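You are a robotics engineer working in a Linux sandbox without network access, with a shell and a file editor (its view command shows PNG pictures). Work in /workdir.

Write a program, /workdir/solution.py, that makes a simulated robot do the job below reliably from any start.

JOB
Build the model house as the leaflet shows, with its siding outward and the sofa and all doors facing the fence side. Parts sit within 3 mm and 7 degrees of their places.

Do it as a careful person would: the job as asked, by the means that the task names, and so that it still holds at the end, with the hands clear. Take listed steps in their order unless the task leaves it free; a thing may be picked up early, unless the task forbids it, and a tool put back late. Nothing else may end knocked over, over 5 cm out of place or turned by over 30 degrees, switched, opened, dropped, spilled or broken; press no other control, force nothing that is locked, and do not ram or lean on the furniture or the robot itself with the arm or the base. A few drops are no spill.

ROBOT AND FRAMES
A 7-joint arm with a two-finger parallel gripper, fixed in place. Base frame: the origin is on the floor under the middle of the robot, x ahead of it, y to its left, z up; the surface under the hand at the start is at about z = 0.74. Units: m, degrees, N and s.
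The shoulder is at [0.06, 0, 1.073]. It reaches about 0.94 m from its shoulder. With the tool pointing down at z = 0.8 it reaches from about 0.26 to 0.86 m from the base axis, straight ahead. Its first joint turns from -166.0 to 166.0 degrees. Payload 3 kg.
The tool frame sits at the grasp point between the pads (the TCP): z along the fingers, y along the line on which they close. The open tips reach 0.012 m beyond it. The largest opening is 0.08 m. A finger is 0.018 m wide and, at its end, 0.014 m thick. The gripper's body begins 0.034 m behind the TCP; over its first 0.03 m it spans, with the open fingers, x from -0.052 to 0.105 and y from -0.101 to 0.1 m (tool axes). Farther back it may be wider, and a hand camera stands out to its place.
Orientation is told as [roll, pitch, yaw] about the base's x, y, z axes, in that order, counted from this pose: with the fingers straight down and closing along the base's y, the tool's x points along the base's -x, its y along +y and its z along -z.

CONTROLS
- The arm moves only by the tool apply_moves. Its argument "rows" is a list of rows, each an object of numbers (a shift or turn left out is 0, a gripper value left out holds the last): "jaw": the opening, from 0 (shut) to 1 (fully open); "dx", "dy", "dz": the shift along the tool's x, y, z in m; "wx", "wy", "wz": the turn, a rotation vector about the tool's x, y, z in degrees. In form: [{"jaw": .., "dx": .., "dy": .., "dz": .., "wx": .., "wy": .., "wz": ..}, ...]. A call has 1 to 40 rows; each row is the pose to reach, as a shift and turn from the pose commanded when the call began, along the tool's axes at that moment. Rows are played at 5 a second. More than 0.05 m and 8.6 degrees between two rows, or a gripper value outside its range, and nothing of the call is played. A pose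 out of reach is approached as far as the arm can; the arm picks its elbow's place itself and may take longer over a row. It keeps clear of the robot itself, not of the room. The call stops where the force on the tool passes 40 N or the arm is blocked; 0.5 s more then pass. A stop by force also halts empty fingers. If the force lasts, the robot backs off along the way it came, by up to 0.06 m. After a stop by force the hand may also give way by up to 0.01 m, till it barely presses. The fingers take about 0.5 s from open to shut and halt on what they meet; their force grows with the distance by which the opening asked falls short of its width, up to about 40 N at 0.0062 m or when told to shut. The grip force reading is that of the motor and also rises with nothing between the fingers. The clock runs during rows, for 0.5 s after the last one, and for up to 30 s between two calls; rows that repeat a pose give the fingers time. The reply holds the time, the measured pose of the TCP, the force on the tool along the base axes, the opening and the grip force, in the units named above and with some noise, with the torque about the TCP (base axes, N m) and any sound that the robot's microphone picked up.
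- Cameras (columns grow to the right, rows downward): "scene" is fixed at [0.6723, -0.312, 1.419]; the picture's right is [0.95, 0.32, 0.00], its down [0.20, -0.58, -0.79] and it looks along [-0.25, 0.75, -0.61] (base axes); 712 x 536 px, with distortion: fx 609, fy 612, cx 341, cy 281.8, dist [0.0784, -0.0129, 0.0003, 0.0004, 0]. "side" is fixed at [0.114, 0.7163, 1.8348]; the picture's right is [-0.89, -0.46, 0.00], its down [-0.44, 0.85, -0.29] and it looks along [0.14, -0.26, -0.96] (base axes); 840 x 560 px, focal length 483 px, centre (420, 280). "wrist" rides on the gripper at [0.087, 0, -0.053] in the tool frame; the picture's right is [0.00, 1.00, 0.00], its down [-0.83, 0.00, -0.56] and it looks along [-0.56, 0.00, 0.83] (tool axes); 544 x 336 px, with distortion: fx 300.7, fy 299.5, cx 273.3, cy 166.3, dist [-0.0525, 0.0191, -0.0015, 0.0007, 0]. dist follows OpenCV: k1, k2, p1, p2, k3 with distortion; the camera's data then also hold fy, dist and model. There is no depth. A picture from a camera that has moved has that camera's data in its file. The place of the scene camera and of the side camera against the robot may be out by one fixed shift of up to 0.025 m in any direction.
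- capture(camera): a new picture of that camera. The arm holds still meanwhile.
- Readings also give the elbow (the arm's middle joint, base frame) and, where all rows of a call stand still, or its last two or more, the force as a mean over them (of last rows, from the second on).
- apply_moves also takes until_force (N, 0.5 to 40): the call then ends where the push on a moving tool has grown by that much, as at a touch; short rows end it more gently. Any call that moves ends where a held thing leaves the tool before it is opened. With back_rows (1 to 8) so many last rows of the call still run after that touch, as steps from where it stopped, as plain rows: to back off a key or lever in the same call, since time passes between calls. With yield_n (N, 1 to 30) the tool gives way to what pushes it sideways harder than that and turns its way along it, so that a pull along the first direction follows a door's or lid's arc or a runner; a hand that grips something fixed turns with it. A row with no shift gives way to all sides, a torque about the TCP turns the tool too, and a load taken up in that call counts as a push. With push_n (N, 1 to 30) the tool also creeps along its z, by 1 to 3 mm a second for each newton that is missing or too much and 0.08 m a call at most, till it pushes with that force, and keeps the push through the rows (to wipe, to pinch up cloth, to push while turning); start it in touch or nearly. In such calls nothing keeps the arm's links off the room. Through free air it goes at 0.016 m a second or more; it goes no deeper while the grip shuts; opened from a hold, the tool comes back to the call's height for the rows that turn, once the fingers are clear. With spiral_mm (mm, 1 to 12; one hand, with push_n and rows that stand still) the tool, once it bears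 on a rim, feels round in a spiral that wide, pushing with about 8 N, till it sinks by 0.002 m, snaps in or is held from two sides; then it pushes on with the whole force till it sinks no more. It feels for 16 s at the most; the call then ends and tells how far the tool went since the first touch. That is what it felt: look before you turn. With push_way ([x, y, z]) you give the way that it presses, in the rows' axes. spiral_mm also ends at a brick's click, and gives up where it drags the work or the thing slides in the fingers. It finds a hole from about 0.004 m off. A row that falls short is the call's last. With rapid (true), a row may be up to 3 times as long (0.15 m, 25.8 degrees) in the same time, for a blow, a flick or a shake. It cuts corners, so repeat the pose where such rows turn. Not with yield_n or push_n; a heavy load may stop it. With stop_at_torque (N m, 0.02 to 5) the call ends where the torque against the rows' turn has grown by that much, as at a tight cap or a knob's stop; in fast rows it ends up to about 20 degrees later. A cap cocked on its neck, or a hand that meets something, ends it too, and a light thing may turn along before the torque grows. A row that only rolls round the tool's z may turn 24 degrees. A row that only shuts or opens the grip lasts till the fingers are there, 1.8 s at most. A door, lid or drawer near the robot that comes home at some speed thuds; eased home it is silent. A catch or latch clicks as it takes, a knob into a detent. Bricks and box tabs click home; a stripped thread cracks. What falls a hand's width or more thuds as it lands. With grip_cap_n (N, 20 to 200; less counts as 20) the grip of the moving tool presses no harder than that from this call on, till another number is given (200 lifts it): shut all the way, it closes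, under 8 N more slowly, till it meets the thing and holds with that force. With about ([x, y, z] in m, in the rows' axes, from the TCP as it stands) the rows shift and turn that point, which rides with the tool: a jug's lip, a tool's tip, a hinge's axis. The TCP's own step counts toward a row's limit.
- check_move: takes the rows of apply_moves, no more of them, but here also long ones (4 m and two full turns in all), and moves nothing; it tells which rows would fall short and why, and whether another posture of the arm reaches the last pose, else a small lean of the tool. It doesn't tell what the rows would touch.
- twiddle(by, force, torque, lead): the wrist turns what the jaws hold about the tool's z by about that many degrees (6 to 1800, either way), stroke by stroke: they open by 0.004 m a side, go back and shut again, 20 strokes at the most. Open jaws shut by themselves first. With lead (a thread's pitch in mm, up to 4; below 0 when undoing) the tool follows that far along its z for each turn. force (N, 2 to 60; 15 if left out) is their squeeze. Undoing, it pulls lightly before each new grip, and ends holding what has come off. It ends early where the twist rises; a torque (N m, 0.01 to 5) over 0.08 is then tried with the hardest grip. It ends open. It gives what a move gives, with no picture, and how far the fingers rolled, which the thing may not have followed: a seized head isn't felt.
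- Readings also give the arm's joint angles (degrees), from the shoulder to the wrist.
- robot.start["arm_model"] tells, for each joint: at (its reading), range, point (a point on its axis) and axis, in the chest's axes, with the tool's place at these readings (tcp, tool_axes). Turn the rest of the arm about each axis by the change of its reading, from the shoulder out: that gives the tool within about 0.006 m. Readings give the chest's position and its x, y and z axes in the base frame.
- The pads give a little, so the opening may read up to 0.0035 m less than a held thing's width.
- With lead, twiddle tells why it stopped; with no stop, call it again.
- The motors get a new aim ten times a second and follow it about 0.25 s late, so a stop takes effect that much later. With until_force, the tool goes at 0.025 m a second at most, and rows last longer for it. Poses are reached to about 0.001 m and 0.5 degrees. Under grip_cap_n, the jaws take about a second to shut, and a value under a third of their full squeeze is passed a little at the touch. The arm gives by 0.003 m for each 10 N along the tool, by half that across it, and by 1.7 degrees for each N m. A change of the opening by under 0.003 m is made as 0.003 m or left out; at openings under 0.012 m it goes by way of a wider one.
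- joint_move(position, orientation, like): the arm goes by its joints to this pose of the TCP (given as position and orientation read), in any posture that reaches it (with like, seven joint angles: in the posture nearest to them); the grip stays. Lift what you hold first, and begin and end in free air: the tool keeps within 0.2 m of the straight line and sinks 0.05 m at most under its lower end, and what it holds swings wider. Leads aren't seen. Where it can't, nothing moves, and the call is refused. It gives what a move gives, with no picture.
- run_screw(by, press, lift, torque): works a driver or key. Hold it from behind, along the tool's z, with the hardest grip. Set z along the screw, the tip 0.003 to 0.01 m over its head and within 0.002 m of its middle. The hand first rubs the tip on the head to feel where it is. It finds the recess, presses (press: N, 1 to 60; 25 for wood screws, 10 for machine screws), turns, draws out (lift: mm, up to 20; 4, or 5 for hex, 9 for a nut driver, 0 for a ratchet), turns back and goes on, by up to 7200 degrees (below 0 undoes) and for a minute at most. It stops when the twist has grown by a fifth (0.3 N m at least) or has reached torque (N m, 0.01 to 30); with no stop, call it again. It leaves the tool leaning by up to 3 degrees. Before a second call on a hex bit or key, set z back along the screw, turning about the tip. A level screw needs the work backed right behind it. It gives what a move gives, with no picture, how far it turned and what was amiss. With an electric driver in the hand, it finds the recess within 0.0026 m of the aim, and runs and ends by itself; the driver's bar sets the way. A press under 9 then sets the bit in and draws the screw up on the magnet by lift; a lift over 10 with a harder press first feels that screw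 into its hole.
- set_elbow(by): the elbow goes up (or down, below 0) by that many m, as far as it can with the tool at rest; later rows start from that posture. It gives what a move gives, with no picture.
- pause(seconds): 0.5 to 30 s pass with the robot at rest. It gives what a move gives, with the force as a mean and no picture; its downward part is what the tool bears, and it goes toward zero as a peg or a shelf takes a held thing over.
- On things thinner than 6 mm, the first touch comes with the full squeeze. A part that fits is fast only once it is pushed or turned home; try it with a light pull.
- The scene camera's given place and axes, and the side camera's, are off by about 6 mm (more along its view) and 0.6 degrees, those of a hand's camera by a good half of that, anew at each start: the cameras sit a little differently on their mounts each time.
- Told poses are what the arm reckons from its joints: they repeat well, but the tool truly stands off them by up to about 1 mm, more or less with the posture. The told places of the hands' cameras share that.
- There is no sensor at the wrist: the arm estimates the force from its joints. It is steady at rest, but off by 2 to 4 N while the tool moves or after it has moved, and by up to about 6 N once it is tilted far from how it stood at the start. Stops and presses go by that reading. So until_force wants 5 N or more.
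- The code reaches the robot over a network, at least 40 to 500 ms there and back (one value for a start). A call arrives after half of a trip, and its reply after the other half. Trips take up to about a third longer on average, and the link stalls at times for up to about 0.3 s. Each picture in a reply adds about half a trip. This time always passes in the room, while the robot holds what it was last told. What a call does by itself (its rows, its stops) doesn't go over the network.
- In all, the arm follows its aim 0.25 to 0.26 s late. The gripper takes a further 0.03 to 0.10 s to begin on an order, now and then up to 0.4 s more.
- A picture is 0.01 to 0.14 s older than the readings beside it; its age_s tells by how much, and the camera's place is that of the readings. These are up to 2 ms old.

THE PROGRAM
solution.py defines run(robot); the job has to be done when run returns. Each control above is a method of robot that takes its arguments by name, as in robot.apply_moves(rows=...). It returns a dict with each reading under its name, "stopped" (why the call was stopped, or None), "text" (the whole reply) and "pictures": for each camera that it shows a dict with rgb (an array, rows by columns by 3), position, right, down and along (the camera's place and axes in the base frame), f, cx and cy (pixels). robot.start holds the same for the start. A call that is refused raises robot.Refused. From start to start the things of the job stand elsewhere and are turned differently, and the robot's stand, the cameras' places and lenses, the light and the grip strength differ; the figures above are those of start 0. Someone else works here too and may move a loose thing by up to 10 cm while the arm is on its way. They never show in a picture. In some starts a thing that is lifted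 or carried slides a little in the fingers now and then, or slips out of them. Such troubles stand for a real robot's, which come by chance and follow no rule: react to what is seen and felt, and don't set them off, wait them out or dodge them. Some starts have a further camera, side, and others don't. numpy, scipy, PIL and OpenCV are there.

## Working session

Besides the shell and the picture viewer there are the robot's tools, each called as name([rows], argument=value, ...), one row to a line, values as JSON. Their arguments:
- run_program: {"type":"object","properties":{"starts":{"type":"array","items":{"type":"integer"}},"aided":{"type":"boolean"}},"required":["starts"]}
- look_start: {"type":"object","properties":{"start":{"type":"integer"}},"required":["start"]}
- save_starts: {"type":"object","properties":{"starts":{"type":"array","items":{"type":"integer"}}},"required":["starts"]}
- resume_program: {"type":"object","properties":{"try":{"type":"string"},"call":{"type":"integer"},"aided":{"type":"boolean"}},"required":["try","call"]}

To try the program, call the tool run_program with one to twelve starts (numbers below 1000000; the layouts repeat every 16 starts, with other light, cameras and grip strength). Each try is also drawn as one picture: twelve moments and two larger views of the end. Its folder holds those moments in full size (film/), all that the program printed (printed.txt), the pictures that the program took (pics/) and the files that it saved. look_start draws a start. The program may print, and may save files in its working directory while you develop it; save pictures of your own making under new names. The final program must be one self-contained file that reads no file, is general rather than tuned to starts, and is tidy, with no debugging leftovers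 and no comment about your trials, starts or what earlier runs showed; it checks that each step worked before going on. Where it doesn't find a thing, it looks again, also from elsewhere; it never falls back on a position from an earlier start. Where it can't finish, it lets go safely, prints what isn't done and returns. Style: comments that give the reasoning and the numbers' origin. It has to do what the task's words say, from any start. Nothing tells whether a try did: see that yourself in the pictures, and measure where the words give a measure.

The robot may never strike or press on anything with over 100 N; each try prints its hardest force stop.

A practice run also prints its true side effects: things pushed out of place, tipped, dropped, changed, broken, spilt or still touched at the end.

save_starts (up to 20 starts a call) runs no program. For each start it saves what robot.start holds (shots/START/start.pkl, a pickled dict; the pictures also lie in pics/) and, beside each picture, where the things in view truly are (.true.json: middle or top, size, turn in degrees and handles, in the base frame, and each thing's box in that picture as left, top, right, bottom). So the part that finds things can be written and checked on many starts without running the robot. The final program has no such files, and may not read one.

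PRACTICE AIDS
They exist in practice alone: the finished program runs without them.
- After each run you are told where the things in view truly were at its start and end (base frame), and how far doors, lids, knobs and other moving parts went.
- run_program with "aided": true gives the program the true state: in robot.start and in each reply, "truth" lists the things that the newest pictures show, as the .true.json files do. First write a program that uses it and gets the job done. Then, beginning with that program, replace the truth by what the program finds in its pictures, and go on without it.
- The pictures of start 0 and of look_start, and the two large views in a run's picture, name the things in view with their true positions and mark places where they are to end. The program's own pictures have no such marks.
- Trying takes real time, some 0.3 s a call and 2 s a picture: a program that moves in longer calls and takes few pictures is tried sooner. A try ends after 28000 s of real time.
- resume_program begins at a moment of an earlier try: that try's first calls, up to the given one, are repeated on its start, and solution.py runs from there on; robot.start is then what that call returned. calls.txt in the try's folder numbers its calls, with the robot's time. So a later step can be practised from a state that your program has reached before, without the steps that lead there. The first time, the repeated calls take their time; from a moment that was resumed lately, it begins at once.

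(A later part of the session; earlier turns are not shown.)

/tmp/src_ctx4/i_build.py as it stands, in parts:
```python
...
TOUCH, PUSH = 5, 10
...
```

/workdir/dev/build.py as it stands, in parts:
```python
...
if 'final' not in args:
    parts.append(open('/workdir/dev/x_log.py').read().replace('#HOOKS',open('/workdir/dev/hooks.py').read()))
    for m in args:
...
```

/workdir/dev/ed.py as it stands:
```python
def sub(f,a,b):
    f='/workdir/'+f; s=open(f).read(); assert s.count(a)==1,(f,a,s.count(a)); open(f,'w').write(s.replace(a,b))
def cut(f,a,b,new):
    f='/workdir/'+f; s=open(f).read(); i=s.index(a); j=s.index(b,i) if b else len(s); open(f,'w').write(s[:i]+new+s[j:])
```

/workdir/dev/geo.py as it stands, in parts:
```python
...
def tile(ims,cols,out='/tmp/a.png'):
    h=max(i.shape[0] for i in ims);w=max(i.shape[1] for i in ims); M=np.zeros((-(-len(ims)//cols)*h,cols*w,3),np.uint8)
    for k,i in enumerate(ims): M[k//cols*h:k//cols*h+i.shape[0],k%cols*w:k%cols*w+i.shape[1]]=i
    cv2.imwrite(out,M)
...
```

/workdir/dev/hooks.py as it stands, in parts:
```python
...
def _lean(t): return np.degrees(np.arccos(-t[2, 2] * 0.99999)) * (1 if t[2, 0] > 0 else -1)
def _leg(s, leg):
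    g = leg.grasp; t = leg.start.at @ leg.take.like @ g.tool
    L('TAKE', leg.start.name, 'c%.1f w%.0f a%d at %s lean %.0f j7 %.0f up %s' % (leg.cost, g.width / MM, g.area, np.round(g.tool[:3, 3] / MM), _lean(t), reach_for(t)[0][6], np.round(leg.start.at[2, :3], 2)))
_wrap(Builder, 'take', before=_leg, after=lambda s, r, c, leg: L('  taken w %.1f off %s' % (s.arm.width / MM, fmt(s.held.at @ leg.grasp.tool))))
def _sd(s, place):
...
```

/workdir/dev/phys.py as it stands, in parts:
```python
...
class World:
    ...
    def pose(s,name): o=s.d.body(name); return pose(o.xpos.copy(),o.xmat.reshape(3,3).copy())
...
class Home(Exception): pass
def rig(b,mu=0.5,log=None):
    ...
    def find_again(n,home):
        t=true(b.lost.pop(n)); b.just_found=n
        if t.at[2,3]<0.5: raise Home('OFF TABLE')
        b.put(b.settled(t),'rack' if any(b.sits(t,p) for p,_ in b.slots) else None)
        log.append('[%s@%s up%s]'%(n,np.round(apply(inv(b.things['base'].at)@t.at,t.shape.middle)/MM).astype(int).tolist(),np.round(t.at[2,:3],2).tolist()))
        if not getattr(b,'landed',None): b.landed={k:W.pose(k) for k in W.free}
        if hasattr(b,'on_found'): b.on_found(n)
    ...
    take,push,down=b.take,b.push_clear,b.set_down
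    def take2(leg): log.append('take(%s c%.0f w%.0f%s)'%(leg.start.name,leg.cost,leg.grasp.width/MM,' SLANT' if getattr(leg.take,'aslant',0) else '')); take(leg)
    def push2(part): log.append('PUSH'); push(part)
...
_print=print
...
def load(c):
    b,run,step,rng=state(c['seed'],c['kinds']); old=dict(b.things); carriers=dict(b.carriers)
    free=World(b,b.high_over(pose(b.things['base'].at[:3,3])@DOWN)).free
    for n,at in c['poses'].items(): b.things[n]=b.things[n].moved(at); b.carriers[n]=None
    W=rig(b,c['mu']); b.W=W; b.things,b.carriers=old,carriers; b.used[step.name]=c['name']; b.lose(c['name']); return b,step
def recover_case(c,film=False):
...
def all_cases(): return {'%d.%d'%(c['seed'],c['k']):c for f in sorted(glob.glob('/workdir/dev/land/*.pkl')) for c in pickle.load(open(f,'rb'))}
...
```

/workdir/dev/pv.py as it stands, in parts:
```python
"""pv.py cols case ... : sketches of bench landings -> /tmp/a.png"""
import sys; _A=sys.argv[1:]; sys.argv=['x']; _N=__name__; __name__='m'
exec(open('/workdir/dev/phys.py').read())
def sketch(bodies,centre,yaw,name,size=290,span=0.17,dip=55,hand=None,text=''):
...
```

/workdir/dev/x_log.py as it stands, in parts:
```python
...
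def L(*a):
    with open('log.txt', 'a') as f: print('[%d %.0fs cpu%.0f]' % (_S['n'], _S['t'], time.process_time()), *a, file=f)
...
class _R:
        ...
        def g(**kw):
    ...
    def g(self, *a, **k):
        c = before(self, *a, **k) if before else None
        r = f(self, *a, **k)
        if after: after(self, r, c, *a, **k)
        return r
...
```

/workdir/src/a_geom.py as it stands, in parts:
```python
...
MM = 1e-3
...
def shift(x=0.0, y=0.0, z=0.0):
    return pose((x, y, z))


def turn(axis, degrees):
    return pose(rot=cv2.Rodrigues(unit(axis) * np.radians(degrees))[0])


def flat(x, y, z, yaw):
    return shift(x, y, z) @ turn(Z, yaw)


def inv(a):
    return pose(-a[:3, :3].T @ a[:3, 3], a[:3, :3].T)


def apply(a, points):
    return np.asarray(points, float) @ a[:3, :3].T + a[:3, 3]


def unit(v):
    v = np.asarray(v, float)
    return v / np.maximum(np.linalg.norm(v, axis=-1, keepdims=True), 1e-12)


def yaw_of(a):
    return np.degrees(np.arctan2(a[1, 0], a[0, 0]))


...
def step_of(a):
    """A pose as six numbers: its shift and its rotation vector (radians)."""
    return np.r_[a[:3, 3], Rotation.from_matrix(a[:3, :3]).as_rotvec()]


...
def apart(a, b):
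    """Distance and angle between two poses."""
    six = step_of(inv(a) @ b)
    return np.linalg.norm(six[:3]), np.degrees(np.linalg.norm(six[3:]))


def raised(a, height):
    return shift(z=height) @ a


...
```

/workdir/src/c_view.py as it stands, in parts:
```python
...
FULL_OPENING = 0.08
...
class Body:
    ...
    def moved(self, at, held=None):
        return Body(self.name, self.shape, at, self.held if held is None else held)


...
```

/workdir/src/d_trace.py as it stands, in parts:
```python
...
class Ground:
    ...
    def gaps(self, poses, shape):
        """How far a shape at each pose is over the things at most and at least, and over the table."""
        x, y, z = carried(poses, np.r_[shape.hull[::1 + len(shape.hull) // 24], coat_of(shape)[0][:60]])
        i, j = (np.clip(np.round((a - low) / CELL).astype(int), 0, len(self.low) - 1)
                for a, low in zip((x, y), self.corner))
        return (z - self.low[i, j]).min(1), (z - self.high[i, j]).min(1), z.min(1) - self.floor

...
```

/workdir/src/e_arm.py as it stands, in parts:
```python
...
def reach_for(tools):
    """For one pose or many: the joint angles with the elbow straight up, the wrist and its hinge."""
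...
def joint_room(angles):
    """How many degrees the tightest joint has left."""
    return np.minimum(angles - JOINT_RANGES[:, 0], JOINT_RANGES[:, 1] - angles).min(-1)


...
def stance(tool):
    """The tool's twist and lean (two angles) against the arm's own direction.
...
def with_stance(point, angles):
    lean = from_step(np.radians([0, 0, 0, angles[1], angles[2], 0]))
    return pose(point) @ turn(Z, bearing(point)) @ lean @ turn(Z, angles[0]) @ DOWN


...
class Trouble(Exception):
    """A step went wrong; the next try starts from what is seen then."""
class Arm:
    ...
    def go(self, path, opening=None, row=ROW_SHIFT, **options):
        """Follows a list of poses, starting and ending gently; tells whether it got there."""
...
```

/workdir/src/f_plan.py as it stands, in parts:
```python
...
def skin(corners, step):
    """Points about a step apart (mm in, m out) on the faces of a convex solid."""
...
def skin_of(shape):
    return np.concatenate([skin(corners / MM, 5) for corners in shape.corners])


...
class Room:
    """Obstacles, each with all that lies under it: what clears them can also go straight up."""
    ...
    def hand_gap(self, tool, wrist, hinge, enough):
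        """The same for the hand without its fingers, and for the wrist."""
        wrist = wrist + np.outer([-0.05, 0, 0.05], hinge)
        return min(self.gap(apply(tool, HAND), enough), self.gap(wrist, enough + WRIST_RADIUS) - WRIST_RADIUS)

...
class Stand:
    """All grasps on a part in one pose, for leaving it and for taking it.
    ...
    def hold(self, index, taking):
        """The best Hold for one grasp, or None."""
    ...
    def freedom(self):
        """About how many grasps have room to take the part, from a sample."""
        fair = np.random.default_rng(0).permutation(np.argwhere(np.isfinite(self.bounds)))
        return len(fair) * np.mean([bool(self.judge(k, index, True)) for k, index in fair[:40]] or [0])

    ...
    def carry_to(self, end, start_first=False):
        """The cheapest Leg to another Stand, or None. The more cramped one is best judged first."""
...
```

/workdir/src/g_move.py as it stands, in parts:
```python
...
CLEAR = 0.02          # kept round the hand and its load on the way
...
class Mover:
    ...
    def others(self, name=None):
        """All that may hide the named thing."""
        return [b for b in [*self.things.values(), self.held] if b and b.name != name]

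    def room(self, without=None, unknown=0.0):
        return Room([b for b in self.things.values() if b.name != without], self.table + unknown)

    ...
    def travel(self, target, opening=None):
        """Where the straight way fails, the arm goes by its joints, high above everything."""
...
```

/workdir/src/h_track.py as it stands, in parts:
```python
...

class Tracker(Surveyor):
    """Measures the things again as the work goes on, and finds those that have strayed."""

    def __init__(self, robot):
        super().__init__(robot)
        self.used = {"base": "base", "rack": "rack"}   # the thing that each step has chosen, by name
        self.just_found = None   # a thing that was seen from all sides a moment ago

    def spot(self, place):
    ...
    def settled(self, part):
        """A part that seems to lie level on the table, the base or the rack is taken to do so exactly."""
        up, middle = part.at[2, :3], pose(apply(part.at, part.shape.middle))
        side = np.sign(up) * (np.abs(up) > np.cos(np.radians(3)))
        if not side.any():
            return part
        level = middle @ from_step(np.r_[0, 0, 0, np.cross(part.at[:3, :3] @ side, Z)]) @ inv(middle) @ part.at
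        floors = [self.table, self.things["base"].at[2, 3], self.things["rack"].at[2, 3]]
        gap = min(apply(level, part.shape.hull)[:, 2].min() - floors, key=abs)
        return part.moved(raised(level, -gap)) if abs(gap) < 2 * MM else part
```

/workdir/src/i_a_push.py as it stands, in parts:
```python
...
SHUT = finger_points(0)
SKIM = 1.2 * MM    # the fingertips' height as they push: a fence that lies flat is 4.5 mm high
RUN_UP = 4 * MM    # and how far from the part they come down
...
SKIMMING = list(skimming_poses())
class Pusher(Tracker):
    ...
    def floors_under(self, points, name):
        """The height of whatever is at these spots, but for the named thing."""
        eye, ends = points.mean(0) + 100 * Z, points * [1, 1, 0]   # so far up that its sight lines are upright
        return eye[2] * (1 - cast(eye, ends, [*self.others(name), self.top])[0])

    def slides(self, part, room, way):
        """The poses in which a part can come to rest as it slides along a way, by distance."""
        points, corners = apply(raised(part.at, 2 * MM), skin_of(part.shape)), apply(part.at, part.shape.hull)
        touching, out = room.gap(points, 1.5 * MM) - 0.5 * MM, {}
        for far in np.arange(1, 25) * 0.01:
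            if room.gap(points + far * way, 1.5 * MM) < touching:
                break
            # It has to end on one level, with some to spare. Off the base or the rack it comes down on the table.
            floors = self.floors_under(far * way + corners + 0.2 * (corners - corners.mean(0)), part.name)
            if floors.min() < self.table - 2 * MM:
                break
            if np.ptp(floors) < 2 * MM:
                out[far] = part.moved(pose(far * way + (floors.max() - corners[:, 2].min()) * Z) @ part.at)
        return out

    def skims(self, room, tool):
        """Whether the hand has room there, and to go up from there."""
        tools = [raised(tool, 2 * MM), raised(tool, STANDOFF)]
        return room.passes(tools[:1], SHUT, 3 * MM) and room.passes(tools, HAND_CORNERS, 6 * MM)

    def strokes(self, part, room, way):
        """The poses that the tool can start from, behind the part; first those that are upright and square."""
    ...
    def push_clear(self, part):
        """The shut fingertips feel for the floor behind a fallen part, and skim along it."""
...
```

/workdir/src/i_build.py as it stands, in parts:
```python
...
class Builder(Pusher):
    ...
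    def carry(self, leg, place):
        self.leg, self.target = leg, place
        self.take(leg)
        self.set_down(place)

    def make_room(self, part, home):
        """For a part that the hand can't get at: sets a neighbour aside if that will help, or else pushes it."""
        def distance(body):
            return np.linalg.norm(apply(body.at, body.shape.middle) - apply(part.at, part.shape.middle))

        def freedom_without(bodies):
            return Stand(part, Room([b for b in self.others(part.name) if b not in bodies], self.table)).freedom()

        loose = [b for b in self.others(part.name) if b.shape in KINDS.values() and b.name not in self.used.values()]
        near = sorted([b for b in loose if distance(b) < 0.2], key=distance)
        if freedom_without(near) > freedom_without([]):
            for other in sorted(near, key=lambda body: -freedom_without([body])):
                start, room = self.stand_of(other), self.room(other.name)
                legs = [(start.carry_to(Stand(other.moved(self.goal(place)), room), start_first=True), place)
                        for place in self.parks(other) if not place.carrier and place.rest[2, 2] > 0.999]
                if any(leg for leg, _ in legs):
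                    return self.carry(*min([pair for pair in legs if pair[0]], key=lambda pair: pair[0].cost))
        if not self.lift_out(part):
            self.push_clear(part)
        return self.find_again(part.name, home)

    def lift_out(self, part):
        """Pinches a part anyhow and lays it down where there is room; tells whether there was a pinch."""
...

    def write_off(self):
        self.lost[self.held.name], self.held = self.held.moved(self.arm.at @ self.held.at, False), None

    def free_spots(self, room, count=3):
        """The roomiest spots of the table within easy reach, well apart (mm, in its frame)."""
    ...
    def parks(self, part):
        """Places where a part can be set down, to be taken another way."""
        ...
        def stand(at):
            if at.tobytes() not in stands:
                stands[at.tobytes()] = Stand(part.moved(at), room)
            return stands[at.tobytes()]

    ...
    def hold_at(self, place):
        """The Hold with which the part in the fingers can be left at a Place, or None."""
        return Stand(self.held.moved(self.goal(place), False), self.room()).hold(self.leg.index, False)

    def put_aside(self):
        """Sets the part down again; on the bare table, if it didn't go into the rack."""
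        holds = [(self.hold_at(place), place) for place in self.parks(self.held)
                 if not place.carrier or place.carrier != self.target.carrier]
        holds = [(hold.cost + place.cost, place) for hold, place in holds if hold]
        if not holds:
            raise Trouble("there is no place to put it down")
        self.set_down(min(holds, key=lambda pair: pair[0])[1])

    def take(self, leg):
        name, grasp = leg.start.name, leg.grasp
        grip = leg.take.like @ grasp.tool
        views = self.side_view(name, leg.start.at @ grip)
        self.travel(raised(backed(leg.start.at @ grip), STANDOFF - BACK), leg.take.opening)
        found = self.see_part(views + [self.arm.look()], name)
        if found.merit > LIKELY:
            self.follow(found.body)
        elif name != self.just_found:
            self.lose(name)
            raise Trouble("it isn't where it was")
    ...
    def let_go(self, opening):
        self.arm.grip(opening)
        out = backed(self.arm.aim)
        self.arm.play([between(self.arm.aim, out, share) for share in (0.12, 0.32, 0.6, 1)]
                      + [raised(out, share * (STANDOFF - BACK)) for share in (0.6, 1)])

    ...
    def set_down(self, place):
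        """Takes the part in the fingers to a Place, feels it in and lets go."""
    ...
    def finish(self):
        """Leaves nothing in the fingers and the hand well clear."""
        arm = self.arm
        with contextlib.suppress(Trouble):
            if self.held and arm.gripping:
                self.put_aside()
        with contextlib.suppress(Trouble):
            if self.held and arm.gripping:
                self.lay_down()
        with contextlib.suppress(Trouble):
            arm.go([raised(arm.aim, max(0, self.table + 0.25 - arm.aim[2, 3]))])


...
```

```bash
cd /workdir && cat > /tmp/e2.py <<'EOF'
from dev.ed import *
f='src/i_build.py'
cut(f,'''        if not self.lift_out(part):''','''    def write_off(self):''','''        stand = Stand(part, self.room(part.name), choice=pinches_of)
        pinch = stand.carry_to(stand, start_first=True)
        if pinch:
            self.take(pinch)
            self.lay_down()
        else:
            self.push_clear(part)
        return self.find_again(part.name, home)

    def lay_down(self):
        """Leaves what is in the fingers on a free spot, any way up: it is lowered till it touches."""
        arm, opening = self.arm, min(self.arm.width + 0.02, FULL_OPENING)
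        spot = apply(self.top.at, next(self.free_spots(self.room())) * MM)
        tool = with_stance(spot, (np.clip(stance(arm.aim)[0], -100, 190), 0, 0))
        self.travel(raised(tool, 2 * self.held.shape.radius + CLEAR))
        arm.go([raised(tool, 15 * MM)], row=4.5 * MM, until_force=TOUCH)
        self.write_off()
        self.let_go(opening)

''')
sub(f,'''        holds = [(self.hold_at(place), place) for place in self.parks(self.held)
                 if not place.carrier or place.carrier != self.target.carrier]
        holds = [(hold.cost + place.cost, place) for hold, place in holds if hold]
        if not holds:
            raise Trouble("there is no place to put it down")
        self.set_down(min(holds, key=lambda pair: pair[0])[1])
''','''        holds = [(self.hold_at(place), place) for place in self.parks(self.held)
                 if self.target and (not place.carrier or place.carrier != self.target.carrier)]
        holds = [(hold.cost + place.cost, place) for hold, place in holds if hold]
        return self.set_down(min(holds, key=lambda pair: pair[0])[1]) if holds else self.lay_down()
''')
sub(f,'''        self.leg, self.target = leg, place
        self.take(leg)
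        self.set_down(place)
''','''        self.take(leg, place)
        self.set_down(place)
''')
sub(f,'''    def take(self, leg):
        name, grasp = leg.start.name, leg.grasp
''','''    def take(self, leg, target=None):
        self.leg, self.target, name, grasp = leg, target, leg.start.name, leg.grasp
''')
f='dev/phys.py'
sub(f,'''def take2(leg): log.append('take(%s c%.0f w%.0f%s)'%(leg.start.name,leg.cost,leg.grasp.width/MM,' SLANT' if getattr(leg.take,'aslant',0) else '')); take(leg)''',
'''def take2(leg,*a): log.append('take(%s c%.0f w%.0f%s)'%(leg.start.name,leg.cost,leg.grasp.width/MM,' PINCH' if leg.grasp.square is not leg.grasp else '')); take(leg,*a)''')
f='dev/hooks.py'
sub(f,'def _leg(s, leg):','def _leg(s, leg, *a):')
sub(f,"after=lambda s, r, c, leg: L('  taken","after=lambda s, r, c, leg, *a: L('  taken")
sub(f,"L('TAKE', leg.start.name,","L('TAKE' if g.square is g else 'TAKE PINCH', leg.start.name,")
EOF
PYTHONPATH=. python /tmp/e2.py; grep -n "def cut" -A6 dev/ed.py; sed -n 60,110p src/i_build.py; ls dev/land | wc -l
```

```text
3:def cut(f,a,b,new):
4-    f='/workdir/'+f; s=open(f).read(); i=s.index(a); j=s.index(b,i) if b else len(s); open(f,'w').write(s[:i]+new+s[j:])
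            routes = [route for route in (self.route(part, step.place) for part in parts) if route]
            if routes:
                _, leg, place = min(routes, key=lambda route: route[0])
                self.used[step.name] = leg.start.name
                self.carry(leg, place)
            else:
                self.make_room(min(parts, key=lambda part: np.linalg.norm(part.at[:3, 3] - SHOULDER)), step.place)
        raise Trouble("it doesn't get nearer to its place")

    def carry(self, leg, place):
        self.take(leg, place)
        self.set_down(place)

    def make_room(self, part, home):
        """For a part that the hand can't get at: sets a neighbour aside if that will help, or else pushes it."""
        def distance(body):
            return np.linalg.norm(apply(body.at, body.shape.middle) - apply(part.at, part.shape.middle))

        def freedom_without(bodies):
            return Stand(part, Room([b for b in self.others(part.name) if b not in bodies], self.table)).freedom()

        loose = [b for b in self.others(part.name) if b.shape in KINDS.values() and b.name not in self.used.values()]
        near = sorted([b for b in loose if distance(b) < 0.2], key=distance)
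        if freedom_without(near) > freedom_without([]):
            for other in sorted(near, key=lambda body: -freedom_without([body])):
                start, room = self.stand_of(other), self.room(other.name)
                legs = [(start.carry_to(Stand(other.moved(self.goal(place)), room), start_first=True), place)
                        for place in self.parks(other) if not place.carrier and place.rest[2, 2] > 0.999]
                if any(leg for leg, _ in legs):
                    return self.carry(*min([pair for pair in legs if pair[0]], key=lambda pair: pair[0].cost))
        stand = Stand(part, self.room(part.name), choice=pinches_of)
        pinch = stand.carry_to(stand, start_first=True)
        if pinch:
            self.take(pinch)
            self.lay_down()
        else:
            self.push_clear(part)
        return self.find_again(part.name, home)

    def lay_down(self):
        """Leaves what is in the fingers on a free spot, any way up: it is lowered till it touches."""
        arm, opening = self.arm, min(self.arm.width + 0.02, FULL_OPENING)
        spot = apply(self.top.at, next(self.free_spots(self.room())) * MM)
        tool = with_stance(spot, (np.clip(stance(arm.aim)[0], -100, 190), 0, 0))
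        self.travel(raised(tool, 2 * self.held.shape.radius + CLEAR))
        arm.go([raised(tool, 15 * MM)], row=4.5 * MM, until_force=TOUCH)
        self.write_off()
        self.let_go(opening)

    def write_off(self):
        self.lost[self.held.name], self.held = self.held.moved(self.arm.at @ self.held.at, False), None
26
```

```bash
cd /workdir && OMP_NUM_THREADS=1 timeout 550 python dev/pv.py 7 11.7 21.0 21.1 8.5 22.4 11.5 21.10 21.9 20.9 13.0 13.8 14.9 18.3 14.3 8.10 8.0 10.1 10.2 13.7 17.2 12.11; ls dev/land | wc -l
```

```text
28
```

View /tmp/a.png

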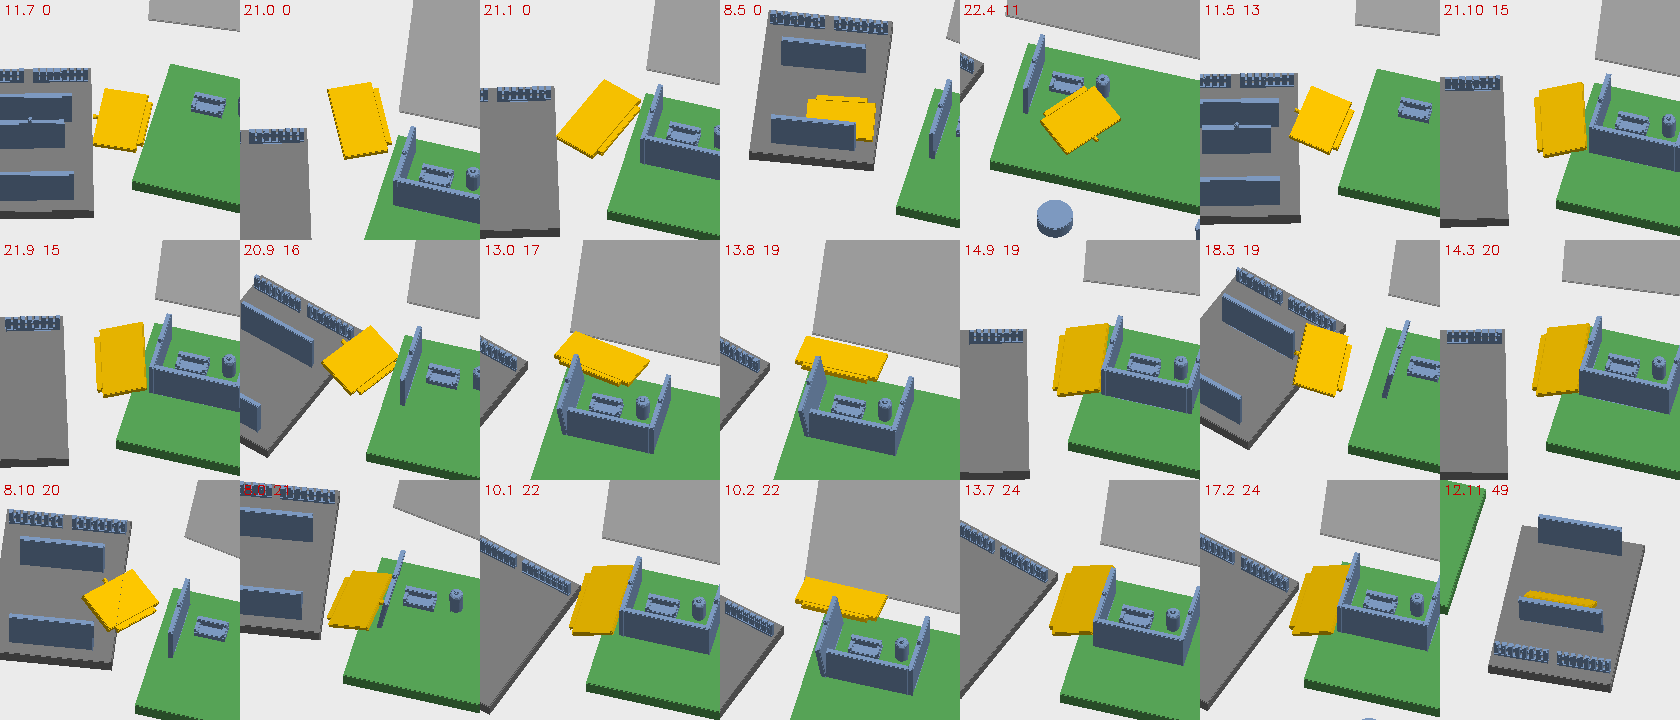

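```bash
cd /workdir && cat > /tmp/e3.py <<'EOF'
from dev.ed import *
f='src/i_a_push.py'
cut(f,'''    def slides(self, part, room, way):''','''    def skims(self''','''    def slides(self, part, room, way):
        """The poses in which a part can come to rest as it slides along a way, by distance."""
        points, corners = apply(raised(part.at, 2 * MM), skin_of(part.shape)), apply(part.at, part.shape.hull)
        touching, out = room.gap(points, 1.5 * MM) - 0.5 * MM, {}
        level = levelled(part)
        for far in np.arange(1, 25) * 0.01:
            if room.gap(points + far * way, 1.5 * MM) < touching:
                break
            floors = self.floors_under(far * way + corners + 0.2 * (corners - corners.mean(0)), part.name)
            if floors.min() < self.table - 2 * MM:
                break
            # Over one level, with some to spare, it falls flat. One that leans may also go on leaning.
            if np.ptp(floors) < 2 * MM:
                drop = apply(level, part.shape.hull)[:, 2].min() - floors.max()
                out[far] = part.moved(pose(far * way - drop * Z) @ level)
            elif apart(level, part.at)[1] > 3:
                out[far] = part.moved(pose(far * way) @ part.at)
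        return out

''')
f='src/h_track.py'
cut(f,'''        up, middle = part.at[2, :3], pose(''',None,'''        level = levelled(part)
        floors = [self.table, self.things["base"].at[2, 3], self.things["rack"].at[2, 3]]
        gap = min(apply(level, part.shape.hull)[:, 2].min() - floors, key=abs)
        return part.moved(raised(level, -gap)) if abs(gap) < 2 * MM and apart(level, part.at)[1] < 3 else part
''')
sub(f,'''class Tracker(Surveyor):''','''def levelled(part):
    """A part's pose, turned about its middle onto the side that is nearest to the bottom."""
    axes, middle = part.at[:3, :3].T, pose(apply(part.at, part.shape.middle))
    up = max([*axes, *-axes], key=lambda axis: axis[2])
    return middle @ turn(np.cross(up, Z), np.degrees(np.arccos(min(up[2], 1)))) @ inv(middle) @ part.at


class Tracker(Surveyor):''')
f='src/i_build.py'
cut(f,'''        arm, opening = self.arm, min(self.arm.width + 0.02, FULL_OPENING)
        spot =''','''    def write_off(self):''','''        spot = apply(self.top.at, next(self.free_spots(self.room())) * MM)
        tool = with_stance(spot, (np.clip(stance(self.arm.aim)[0], -100, 190), 0, 0))
        self.travel(raised(tool, 2 * self.held.shape.radius + CLEAR))
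        self.lower()

    def lower(self):
        """Goes straight down till the part touches, or the fingertips nearly do, and lets go."""
        arm = self.arm
        arm.go([raised(arm.aim, self.table + 15 * MM - arm.aim[2, 3])], row=4.5 * MM, until_force=TOUCH)
        self.write_off()
        self.let_go(min(arm.width + 0.02, FULL_OPENING))

''')
sub(f,'''on a free spot, any way up: it is lowered till it touches."""''','''on a free spot, any way up."""''')
sub(f,'''            if self.held and arm.gripping:
                self.lay_down()
''','''            if self.held and arm.gripping:
                self.lower()
''')
EOF
PYTHONPATH=. python /tmp/e3.py; ls dev/land | wc -l
```

```text
31
```

```bash
cd /workdir && sleep 560; ls dev/land | wc -l; cat /tmp/land1.txt /tmp/land2.txt | tail -5
```

```text
68
```

```bash
cd /workdir && cat > dev/bench.py <<'EOF'
"""bench.py tag core ncores filter...: runs recover_case with a time limit over bench landings; results -> dev/bench/TAG_core.txt"""
import sys,signal; A=sys.argv[1:]; sys.argv=['x']; __name__='m'
exec(open('/workdir/dev/phys.py').read())
C=all_cases(); tag,core,n=A[0],int(A[1]),int(A[2]); F=A[3:]
def tilt(c): return np.degrees(np.arccos(min(1,c['poses'][c['name']][2,2])))
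keys=[k for k,c in C.items() if k in F or any(f in c['step'] for f in F) and tilt(c)>4]
def alarm(*a): raise Home('TIMEOUT')
signal.signal(signal.SIGALRM,alarm)
for k in keys[core::n]:
    signal.alarm(240)
    try: recover_case(C[k])
    except Home as e: _print(k,'|',e,flush=True)
    except Exception as e:
        import traceback; _print(k,'| CRASH',traceback.format_exc()[-400:].replace('\n',' / '),flush=True)
    signal.alarm(0)
EOF
mkdir -p dev/bench; P="1.3 2.5 2.8 4.5 4.10 4.11 5.2 5.5 5.7 5.9 9.0 9.10 9.11 10.5 10.11 11.10 13.6 13.10 13.11 14.0 14.4 14.6 15.1 17.0 17.7 17.10 18.8 20.3 21.2 21.6 22.8 22.9 23.7 23.10 11.7 21.0 21.1 8.5 22.4 11.5 21.10 21.9 20.9 13.0 13.8 14.9 18.3 14.3 8.10 8.0 10.1 10.2 13.7 17.2 12.11"; echo $P > dev/bench/hard_walls; for c in 0 1; do (OMP_NUM_THREADS=1 nohup python dev/bench.py a $c 2 $P > dev/bench/a_$c.txt 2>&1 &); done; sleep 420; cat dev/bench/a_*.txt | cut -c1-420
```

```text
1.3 start199 door wall | ok(off 42) | [wall1@[-203,-120,-5]up[0.0,0.94,-0.34]] take(wall 1 c5 w70 PINCH) [wall1@[423,-141,-1]up[0.04,1.0,-0.05]] take(wall 1 c8 w70) >0.0 take(wall 1 c7 w6) >base KNOCKED chimney F16 32s
2.8 start205 right wall | ok(off 62) | [wall3@[-168,57,6]up[-0.0,0.78,0.62]] take(wall 3 c13 w14 PINCH) [wall3@[361,49,-10]up[0.09,-0.99,0.08]] take(wall 3 c12 w70) >0.0 take(wall 3 c6 w6) >base  F11 35s
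4.10 start11 window wall | NO WAY | [wall4@[-171,122,-4]up[-0.0,0.93,-0.38]] PUSH  F0 77s
5.2 start11 window wall | ok(off 60) | [wall4@[-190,104,-4]up[0.06,-0.96,0.28]] PUSH [wall4@[-188,127,-5]up[0.01,-0.95,0.33]] take(wall 4 c20 w18 PINCH) [wall4@[348,-120,-1]up[-0.0,0.87,0.49]] take(wall 4 c12 w19 PINCH) [wall4@[421,-157,2]up[0.0,-0.82,0.57]] take(wall 4 c11 w20 PINCH) "the jaws didn't close on" [wall4@[424,-152,-18]up[0.0,-1.0,0.0]] take(wall 4 c13 w70) >0.0 take(wall 4 c6 w6) >base  F18 93s
5.7 start11 window wall | ok(off 56) | [wall4@[-182,103,-3]up[0.05,-0.94,0.34]] take(wall 4 c8 w70 PINCH) "it slipped out of the fi" [wall4@[2,48,34]up[-0.0,-0.33,-0.94]] take(wall 4 c6 w6) >-0.4 "it doesn't seem to sit r" [wall4@[492,-222,38]up[-1.0,0.0,0.0]] take(wall 4 c6 w6) >base  F19 23s
8.0 start11 right wall | NO WAY | [wall3@[-176,27,-1]up[0.04,0.93,0.36]] PUSH  F0 46s
8.10 start11 right wall | ok(off 48) | [wall3@[-232,63,3]up[-0.23,-0.94,0.25]] take(wall 1 c0 w6) >1.0 take(wall 3 c6 w70) >0.0 take(wall 3 c6 w6) >base  F16 18s
9.10 start6 window wall | ok(off 45) | [wall4@[-74,39,32]up[-0.23,-0.87,-0.44]] take(wall 4 c12 w24 PINCH) [wall4@[-323,51,6]up[-0.32,-0.94,-0.11]] take(wall 4 c12 w70) >0.0 take(wall 4 c6 w6) >base  F15 32s
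10.1 start28 window wall | NO WAY | [wall4@[-183,41,-4]up[0.0,-0.93,0.37]] PUSH  F0 18s
2.5 start205 right wall | ok | [wall3@[-229,62,1]up[-0.26,-0.95,0.19]] take(wall 1 c0 w6) >1.0 take(wall 3 c9 w70) >0.0 take(wall 3 c6 w6) >base  F20 29s
4.5 start11 window wall | ok(off 57) | [wall4@[-184,100,-4]up[0.02,-0.94,0.35]] take(wall 4 c8 w70 PINCH) "it slipped out of the fi" [wall4@[-55,47,36]up[-0.43,-0.85,0.3]] take(wall 4 c9 w70) >0.0 take(wall 4 c6 w6) >base  F18 31s
4.11 start11 window wall | ok(off 25) | [wall4@[-188,91,-5]up[-0.0,-0.94,0.34]] take(wall 4 c9 w70 PINCH) "it slipped out of the fi" [wall4@[-194,18,2]up[0.0,1.0,-0.02]] PUSH [wall4@[-204,-42,-2]up[-0.0,0.91,0.41]] take(wall 4 c12 w22 PINCH) [wall4@[462,-161,4]up[0.33,-0.94,0.1]] take(wall 4 c6 w70) >0.0 take(wall 4 c6 w6) >rack take(wall 4 c1 w6) >base  F14 42s
5.5 start11 window wall | TROUBLE | [wall4@[-184,101,-4]up[-0.0,-0.93,0.36]] take(wall 4 c11 w70 PINCH) "it slipped out of the fi" [wall4@[-178,86,-2]up[-0.03,-0.93,0.38]] take(wall 4 c6 w70 PINCH) "it slipped out of the fi" [wall4@[-97,52,24]up[0.01,-1.0,0.0]] take(wall 4 c14 w70) "the fingers met somethin" [wall4@[-97,52,24]up[0.01,-1.0,0.0]] take(wall 4 c13 w70) "the fingers met somethin" [wall4@[-97,52,24]up[0.01
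5.9 start11 window wall | NO WAY | [wall4@[-192,87,-6]up[0.0,-0.95,0.32]] PUSH  F0 9s
8.5 start11 right wall | ok(off 13) | [wall3@[-280,16,3]up[-0.0,1.0,-0.0]] take(wall 1 c0 w6) >1.0 take(wall 3 c17 w70) >0.0 take(wall 3 c7 w6) >base  F13 20s
9.0 start6 window wall | ok | [wall4@[53,121,-3]up[0.01,0.93,-0.38]] take(wall 4 c11 w70 PINCH) [wall4@[-305,-13,-2]up[-0.13,0.97,-0.2]] take(wall 4 c19 w70) >0.0 take(wall 4 c6 w6) >rack take(wall 4 c1 w6) >base  F16 33s
9.11 start6 window wall | ok | [wall4@[-73,47,36]up[-0.22,-0.9,-0.38]] take(wall 4 c13 w24 PINCH) [wall4@[-356,13,-12]up[-0.08,1.0,-0.0]] take(wall 4 c9 w70) >0.0 take(wall 4 c6 w6) >rack take(wall 4 c1 w6) >base KNOCKED heater F15 25s
10.2 start28 window wall | NO WAY | [wall4@[-151,122,-4]up[-0.0,0.93,-0.38]] PUSH  F0 48s
10.11 start28 window wall | ok | [wall4@[-210,36,9]up[-0.0,0.64,0.77]] take(wall 4 c7 w12 PINCH) "the jaws didn't close on" [wall4@[-209,35,9]up[-0.0,0.65,0.76]] take(wall 4 c7 w12 PINCH) [wall4@[304,-33,6]up[-0.03,-0.78,0.63]] take(wall 4 c9 w17 PINCH) [wall4@[310,-47,7]up[0.0,-0.7,0.71]] take(wall 4 c12 w6) >base  F20 21s
11.7 start210 left wall | ok(off 41) | [wall2@[-211,4,-17]up[-0.0,1.0,0.0]] PUSH [wall2@[-217,84,-17]up[0.0,1.0,0.0]] take(wall 2 c4 w70) >0.0 take(wall 2 c14 w70) >0.0 take(wall 2 c6 w6) >base  F17 35s
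12.11 start201 right wall | ok(off 17) | [wall3@[322,-72,27]up[-0.0,-0.66,0.75]] take(wall 4 c2 w6) "the jaws didn't close on" [wall4@[330,-98,26]up[0.0,-0.16,0.99]] take(wall 4 c4 w6) >1.0 take(fence 2 c2 w4) >1.0 take(wall 3 c10 w6) "it isn't where it was" [wall3@[321,-48,29]up[0.01,-0.0,1.0]] take(wall 3 c0 w6) >base  F19 24s
13.6 start14 window wall | ok | [wall4@[-146,126,-4]up[-0.02,0.94,-0.33]] take(wall 4 c12 w72 PINCH) [wall4@[-100,-153,-17]up[-0.0,1.0,-0.0]] take(wall 4 c14 w70) >-0.4 "it doesn't seem to sit r" [wall4@[390,2,40]up[1.0,-0.0,0.0]] take(wall 4 c6 w6) >rack take(wall 4 c1 w6) >base  F19 24s
```

```bash
cd /workdir && cat > /tmp/f1.py <<'EOF'
import sys; sys.argv=['x']; __name__='m'
exec(open('/workdir/dev/pv.py').read().replace("_N=__name__","_N='m'"))
C=all_cases(); c=C['8.10']; b=recover_case(c,film=True)
F=b.W.film; n=c['name']; B={**b.lost,**b.things,b.held.name:b.held}; out=[]
rel=[inv(t)@P[n] for t,w,P in F]
last=max(i for i,(t,w,P) in enumerate(F) if w>0.012)
for i in range(last,len(F),3): _print(i,round(F[i][1]*1e3,1),np.round(step_of(inv(rel[last+4])@rel[i])*[1e3,1e3,1e3,57,57,57],1),np.round(F[i][0][2,3],3))
for i in np.linspace(last-5,len(F)-1,12).astype(int):
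    t,w,P=F[i]; out.append(sketch([x.moved(P.get(k,x.at)) for k,x in B.items()],P[n][:3,3],yaw_of(B['base'].at)+15,n,hand=(t,w),text=str(i),dip=20,size=240))
tile(out,6)
EOF
OMP_NUM_THREADS=1 timeout 500 python /tmp/f1.py; cat dev/bench/a_*.txt | wc -l
```

```text
8.10 start11 right wall | ok(off 48) | [wall3@[-232,63,3]up[-0.23,-0.94,0.25]] take(wall 1 c0 w6) >1.0 take(wall 3 c6 w70) >0.0 take(wall 3 c6 w6) >base  F16 33s
476 17.7 [ 0. -0.  0.  0.  0.  0.] 0.787
479 5.9 [ 0. -0.  0. -0. -0.  0.] 0.787
482 5.9 [ 0.  0.  0.  0.  0. -0.] 0.787
485 5.9 [ 0.  0. -0.  0. -0. -0.] 0.787
488 5.9 [-0.  0.  0.  0. -0. -0.] 0.788
491 5.9 [-0.  0.  0.  0. -0.  0.] 0.791
494 5.8 [-0.  0.  0.  0. -0.  0.] 0.793
497 5.8 [-0.  0.  0.  0.  0.  0.] 0.802
500 5.8 [-0. -0.  0.  0. -0.  0.] 0.818
503 5.8 [ 0. -0. -0.  0. -0.  0.] 0.832
506 5.8 [-0. -0.  0. -0.  0.  0.] 0.856
509 5.8 [-0. -0.  0. -0. -0.  0.] 0.912
512 5.8 [ 0.  0. -0.  0. -0.  0.] 0.922
515 5.8 [-0.  0. -0.  0. -0. -0.] 0.922
518 5.8 [-0.  0. -0.  0. -0. -0.] 0.922
521 5.8 [-0.   0.1 -0.   0.1 -0.  -0. ] 0.922
524 3.3 [-2.6  0.9  4.5  1.2 -0.   0.6] 0.922
527 1.8 [  8.8  -0.7  13.6  -1.1 -18.9   0.2] 0.922
530 1.6 [ 24.4  -0.5  26.9  -1.4 -47.7  -0. ] 0.922
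533 2.2 [ 20.4   0.   24.    0.1 -37.8  -0.5] 0.922
536 5.8 [ 19.9  -0.   23.5  -0.  -36.4   0. ] 0.922
539 5.8 [ 19.9  -0.   23.5  -0.  -36.4   0. ] 0.922
542 5.8 [ 19.9  -0.   23.5  -0.1 -36.4   0. ] 0.887
545 5.8 [ 19.9  -0.   23.5  -0.1 -36.4   0. ] 0.854
25
```

```bash
cd /workdir && cat > /tmp/f2.py <<'EOF'
import sys; A=sys.argv[1:]; sys.argv=['x']; __name__='m'
exec(open('/workdir/dev/phys.py').read())
C=all_cases()
for k in A:
    c=C[k]; b,step=load(c); b.find_again(c['name'],step.place); part=b.things[c['name']]; room=b.room(part.name); _print(k,b.log)
    side = min(part.at[:3, :3].T, key=lambda axis: abs(axis[2])) * [1, 1, 0]
    for angle in range(0,360,15):
        way = unit(apply(turn(Z, angle), side)); t=time.time(); ends=b.slides(part,room,way)
        if not ends: continue
        st=list(itertools.islice(b.strokes(part,room,way),3))
        _print(' ',angle,np.round(way@b.things['base'].at[:3,:3],2),'ends',len(ends),round(max(ends),2),'strokes',len(st),'free',round(Stand(ends[max(ends)],room).freedom()),'%.1fs'%(time.time()-t))
EOF
OMP_NUM_THREADS=1 timeout 550 python /tmp/f2.py 8.0 10.1 5.9 10.2
```

```text
8.0 ['[wall 3@[-176, 27, -1] up[0.04, 0.93, 0.36]]']
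  15 [-0.15  0.99  0.  ] ends 15 0.15 strokes 0 free 0 9.4s
  30 [-0.4   0.91  0.  ] ends 3 0.03 strokes 0 free 0 7.9s
  45 [-0.63  0.78  0.  ] ends 1 0.01 strokes 0 free 0 7.6s
  60 [-0.81  0.59  0.  ] ends 1 0.01 strokes 0 free 0 7.3s
  150 [-0.59 -0.81  0.  ] ends 1 0.01 strokes 0 free 0 7.9s
  165 [-0.36 -0.93  0.  ] ends 1 0.01 strokes 0 free 0 7.8s
  180 [-0.11 -0.99  0.  ] ends 3 0.03 strokes 0 free 0 7.9s
10.1 ['[wall 4@[-183, 41, -4] up[0.0, -0.93, 0.37]]']
  0 [ 0.01 -1.    0.  ] ends 24 0.24 strokes 0 free 162 10.7s
  15 [ 0.27 -0.96  0.  ] ends 2 0.02 strokes 3 free 0 0.3s
  30 [ 0.51 -0.86  0.  ] ends 1 0.01 strokes 2 free 0 8.6s
  150 [ 0.49  0.87 -0.  ] ends 1 0.01 strokes 3 free 0 0.2s
  165 [ 0.25  0.97 -0.  ] ends 2 0.02 strokes 3 free 0 0.1s
  180 [-0.01  1.   -0.  ] ends 5 0.05 strokes 3 free 0 0.5s
5.9 ['[wall 4@[-192, 87, -6] up[0.0, -0.95, 0.32]]']
  180 [-0.01  1.   -0.  ] ends 6 0.06 strokes 3 free 0 4.9s
10.2 ['[wall 4@[-151, 122, -4] up[-0.0, 0.93, -0.38]]']
  0 [-1.    0.01  0.  ] ends 24 0.24 strokes 0 free 0 10.2s
  15 [-0.97 -0.25  0.  ] ends 2 0.02 strokes 0 free 0 10.1s
  30 [-0.87 -0.49  0.  ] ends 1 0.01 strokes 0 free 0 10.0s
  150 [ 0.86 -0.51  0.  ] ends 1 0.01 strokes 0 free 0 9.7s
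  165 [ 0.96 -0.27 -0.  ] ends 2 0.02 strokes 3 free 0 7.4s
  180 [ 1.   -0.01 -0.  ] ends 15 0.15 strokes 3 free 0 7.7s
```

```bash
cd /workdir && cat > /tmp/f3.py <<'EOF'
import sys; A=sys.argv[1:]; sys.argv=['x']; __name__='m'
exec(open('/workdir/dev/phys.py').read())
C=all_cases()
for k,angle in [('10.1',0),('8.0',15),('10.2',0),('5.9',0)]:
    c=C[k]; b,step=load(c); b.find_again(c['name'],step.place); part=b.things[c['name']]; room=b.room(part.name); _print(k,b.log)
    side = min(part.at[:3, :3].T, key=lambda axis: abs(axis[2])) * [1, 1, 0]; way = unit(apply(turn(Z, angle), side))
    frame = pose(apply(part.at, part.shape.middle) * [1, 1, 0], np.c_[way, np.cross(Z, way), Z]); skin = apply(inv(frame) @ part.at, skin_of(part.shape))
    R={o.name:Room([o],0) for o in b.others(part.name)}
    _print({n:round(r.gap(apply(part.at,skin_of(part.shape)),0.2)/MM) for n,r in R.items() if r.gap(apply(part.at,skin_of(part.shape)),0.2)<0.12})
    for aside in (-0.02,0,0.02):
      K=collections.Counter()
      for tool in SKIMMING[::3]:
        tips = apply(shift(0,aside,skin[:, 2].min() + SKIM)@tool, SHUT); gaps = skin[:, None] - tips[tips[:, 2] < skin[:, 2].max()]
        behind = gaps[np.abs(gaps[..., 1]) < RUN_UP, 0].min() - RUN_UP; t = raised(frame @ shift(behind, aside, skin[:, 2].min() + SKIM) @ tool,0.002)
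        a,w,h=reach_for(t); why_=[]
        if joint_room(a)<0: why_.append('joint')
        why_+=['f:'+n for n,r in R.items() if r.gap(apply(t,SHUT),0.003)<0.0029]+['h:'+n for n,r in R.items() if r.hand_gap(t,w,h,0.006)<0.0059]
        if not why_ and not b.skims(room,raised(t,-0.002)): why_=['hull corners/up']
        K[','.join(why_)]+=1
      _print(' ',aside,K.most_common(7),'OK',K[''])
EOF
OMP_NUM_THREADS=1 timeout 550 python /tmp/f3.py;  cat dev/bench/a_*.txt | wc -l
```

```text
10.1 ['[wall 4@[-183, 41, -4] up[0.0, -0.93, 0.37]]']
{'base': 0, 'leaflet': 55, 'rack': 1, 'fence 1': 88, 'fence 2': 10, 'sofa': 34, 'heater': 99, 'wall 2': 8, 'wall 1': 15}
  -0.02 [('joint,h:leaflet', 51), ('joint,h:leaflet,h:wall 2', 25), ('h:leaflet,h:wall 2', 24), ('h:leaflet', 11), ('h:base,h:leaflet,h:wall 2', 8), ('joint,h:leaflet,h:fence 2', 6), ('h:leaflet,h:fence 2', 6)] OK 1
  0 [('joint,h:leaflet', 45), ('h:leaflet,h:wall 2', 27), ('joint,h:leaflet,h:wall 2', 26), ('h:leaflet', 9), ('h:base,h:leaflet,h:sofa,h:wall 2', 9), ('h:base,h:leaflet,h:wall 2', 6), ('h:leaflet,h:fence 2,h:wall 2', 6)] OK 0
  0.02 [('joint,f:base,h:leaflet', 37), ('h:leaflet,h:wall 2', 36), ('joint,f:base,h:leaflet,h:wall 2', 18), ('joint,h:leaflet,h:wall 2', 11), ('h:leaflet,h:sofa,h:wall 2', 11), ('f:base,h:leaflet,h:wall 2', 8), ('h:base,h:leaflet,h:sofa,h:wall 2', 7)] OK 0
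8.0 ['[wall 3@[-176, 27, -1] up[0.04, 0.93, 0.36]]']
28Traceback (most recent call last):
  File "/tmp/f3.py", line 7, in <module>
    frame = pose(apply(part.at, part.shape.middle) * [1, 1, 0], np.c_[way, np.cross(Z, way), Z]); skin = apply(inv(frame) @ part.at, skin_of(part.shape))
                                                                                                                                     ~~~~~~~^^^^^^^^^^^^
  File "f_plan", line 15, in skin_of
TypeError: 'numpy.ndarray' object is not callable
```

```bash
cd /workdir && sleep 500; cat dev/bench/a_*.txt | wc -l; cat dev/bench/a_*.txt | grep -v "| ok" | cut -c1-500; pgrep -f bench.py
```

```text
49
4.10 start11 window wall | NO WAY | [wall4@[-171,122,-4]up[-0.0,0.93,-0.38]] PUSH  F0 77s
8.0 start11 right wall | NO WAY | [wall3@[-176,27,-1]up[0.04,0.93,0.36]] PUSH  F0 46s
10.1 start28 window wall | NO WAY | [wall4@[-183,41,-4]up[0.0,-0.93,0.37]] PUSH  F0 18s
11.10 start210 left wall | NO WAY | [wall2@[-230,-39,-3]up[-0.03,0.94,0.34]] PUSH  F0 111s
13.0 start14 window wall | NO WAY | [wall4@[-124,126,-3]up[-0.07,0.96,-0.28]] PUSH  F0 28s
13.7 start14 window wall | NO WAY | [wall4@[-180,61,-3]up[0.0,-0.92,0.4]] PUSH  F0 68s
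14.9 start210 window wall | NO WAY | [wall4@[-185,39,-4]up[0.05,-0.95,0.32]] PUSH  F0 108s
18.3 start14 right wall | NO WAY | [wall3@[-241,27,0]up[0.13,-0.94,0.3]] PUSH  F0 95s
5.5 start11 window wall | TROUBLE | [wall4@[-184,101,-4]up[-0.0,-0.93,0.36]] take(wall 4 c11 w70 PINCH) "it slipped out of the fi" [wall4@[-178,86,-2]up[-0.03,-0.93,0.38]] take(wall 4 c6 w70 PINCH) "it slipped out of the fi" [wall4@[-97,52,24]up[0.01,-1.0,0.0]] take(wall 4 c14 w70) "the fingers met somethin" [wall4@[-97,52,24]up[0.01,-1.0,0.0]] take(wall 4 c13 w70) "the fingers met somethin" [wall4@[-97,52,24]up[0.01,-1.0,0.0]] take(wall 4 c12 w70) "the fingers met somethin" [wall4@[-97,52,24]up
5.9 start11 window wall | NO WAY | [wall4@[-192,87,-6]up[0.0,-0.95,0.32]] PUSH  F0 9s
10.2 start28 window wall | NO WAY | [wall4@[-151,122,-4]up[-0.0,0.93,-0.38]] PUSH  F0 48s
13.8 start14 window wall | NO WAY | [wall4@[-128,130,-6]up[-0.0,0.94,-0.33]] PUSH  F0 64s
13.11 start14 window wall | OFF TABLE | [wall4@[-64,58,33]up[0.39,-0.85,0.34]] take(wall 4 c9 w70 PINCH) "it slipped out of the fi" [wall4@[-134,-319,-40]up[-0.68,0.38,-0.62]] take(wall 4 c7 w6) "the jaws didn't close on" KNOCKED chimney F13 12s
14.3 start210 window wall | NO WAY | [wall4@[-183,40,-3]up[0.04,-0.94,0.34]] PUSH  F0 134s
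17.2 start28 window wall | NO WAY | [wall4@[-179,34,-3]up[0.0,-0.91,0.41]] PUSH  F0 32s
21.6 start196 window wall | TROUBLE | [wall4@[-122,120,-3]up[-0.02,0.92,-0.38]] take(wall 4 c22 w17 PINCH) "the fingers met somethin" [wall4@[-122,120,-3]up[-0.02,0.92,-0.38]] take(wall 4 c22 w17 PINCH) "the fingers met somethin" [wall4@[-122,120,-3]up[-0.02,0.92,-0.38]] take(wall 4 c22 w17 PINCH) "the fingers met somethin" [wall4@[-122,120,-3]up[-0.02,0.92,-0.38]] take(wall 4 c22 w17 PINCH) "the fingers met somethin" [wall4@[-122,120,-3]up[-0.02,0.92,-0.38]] take(wall 4 c22 w17 PINCH) "the fing
21.10 start196 window wall | NO WAY | [wall4@[-196,33,-5]up[0.08,-0.97,0.24]] PUSH  F0 109s
29959
```

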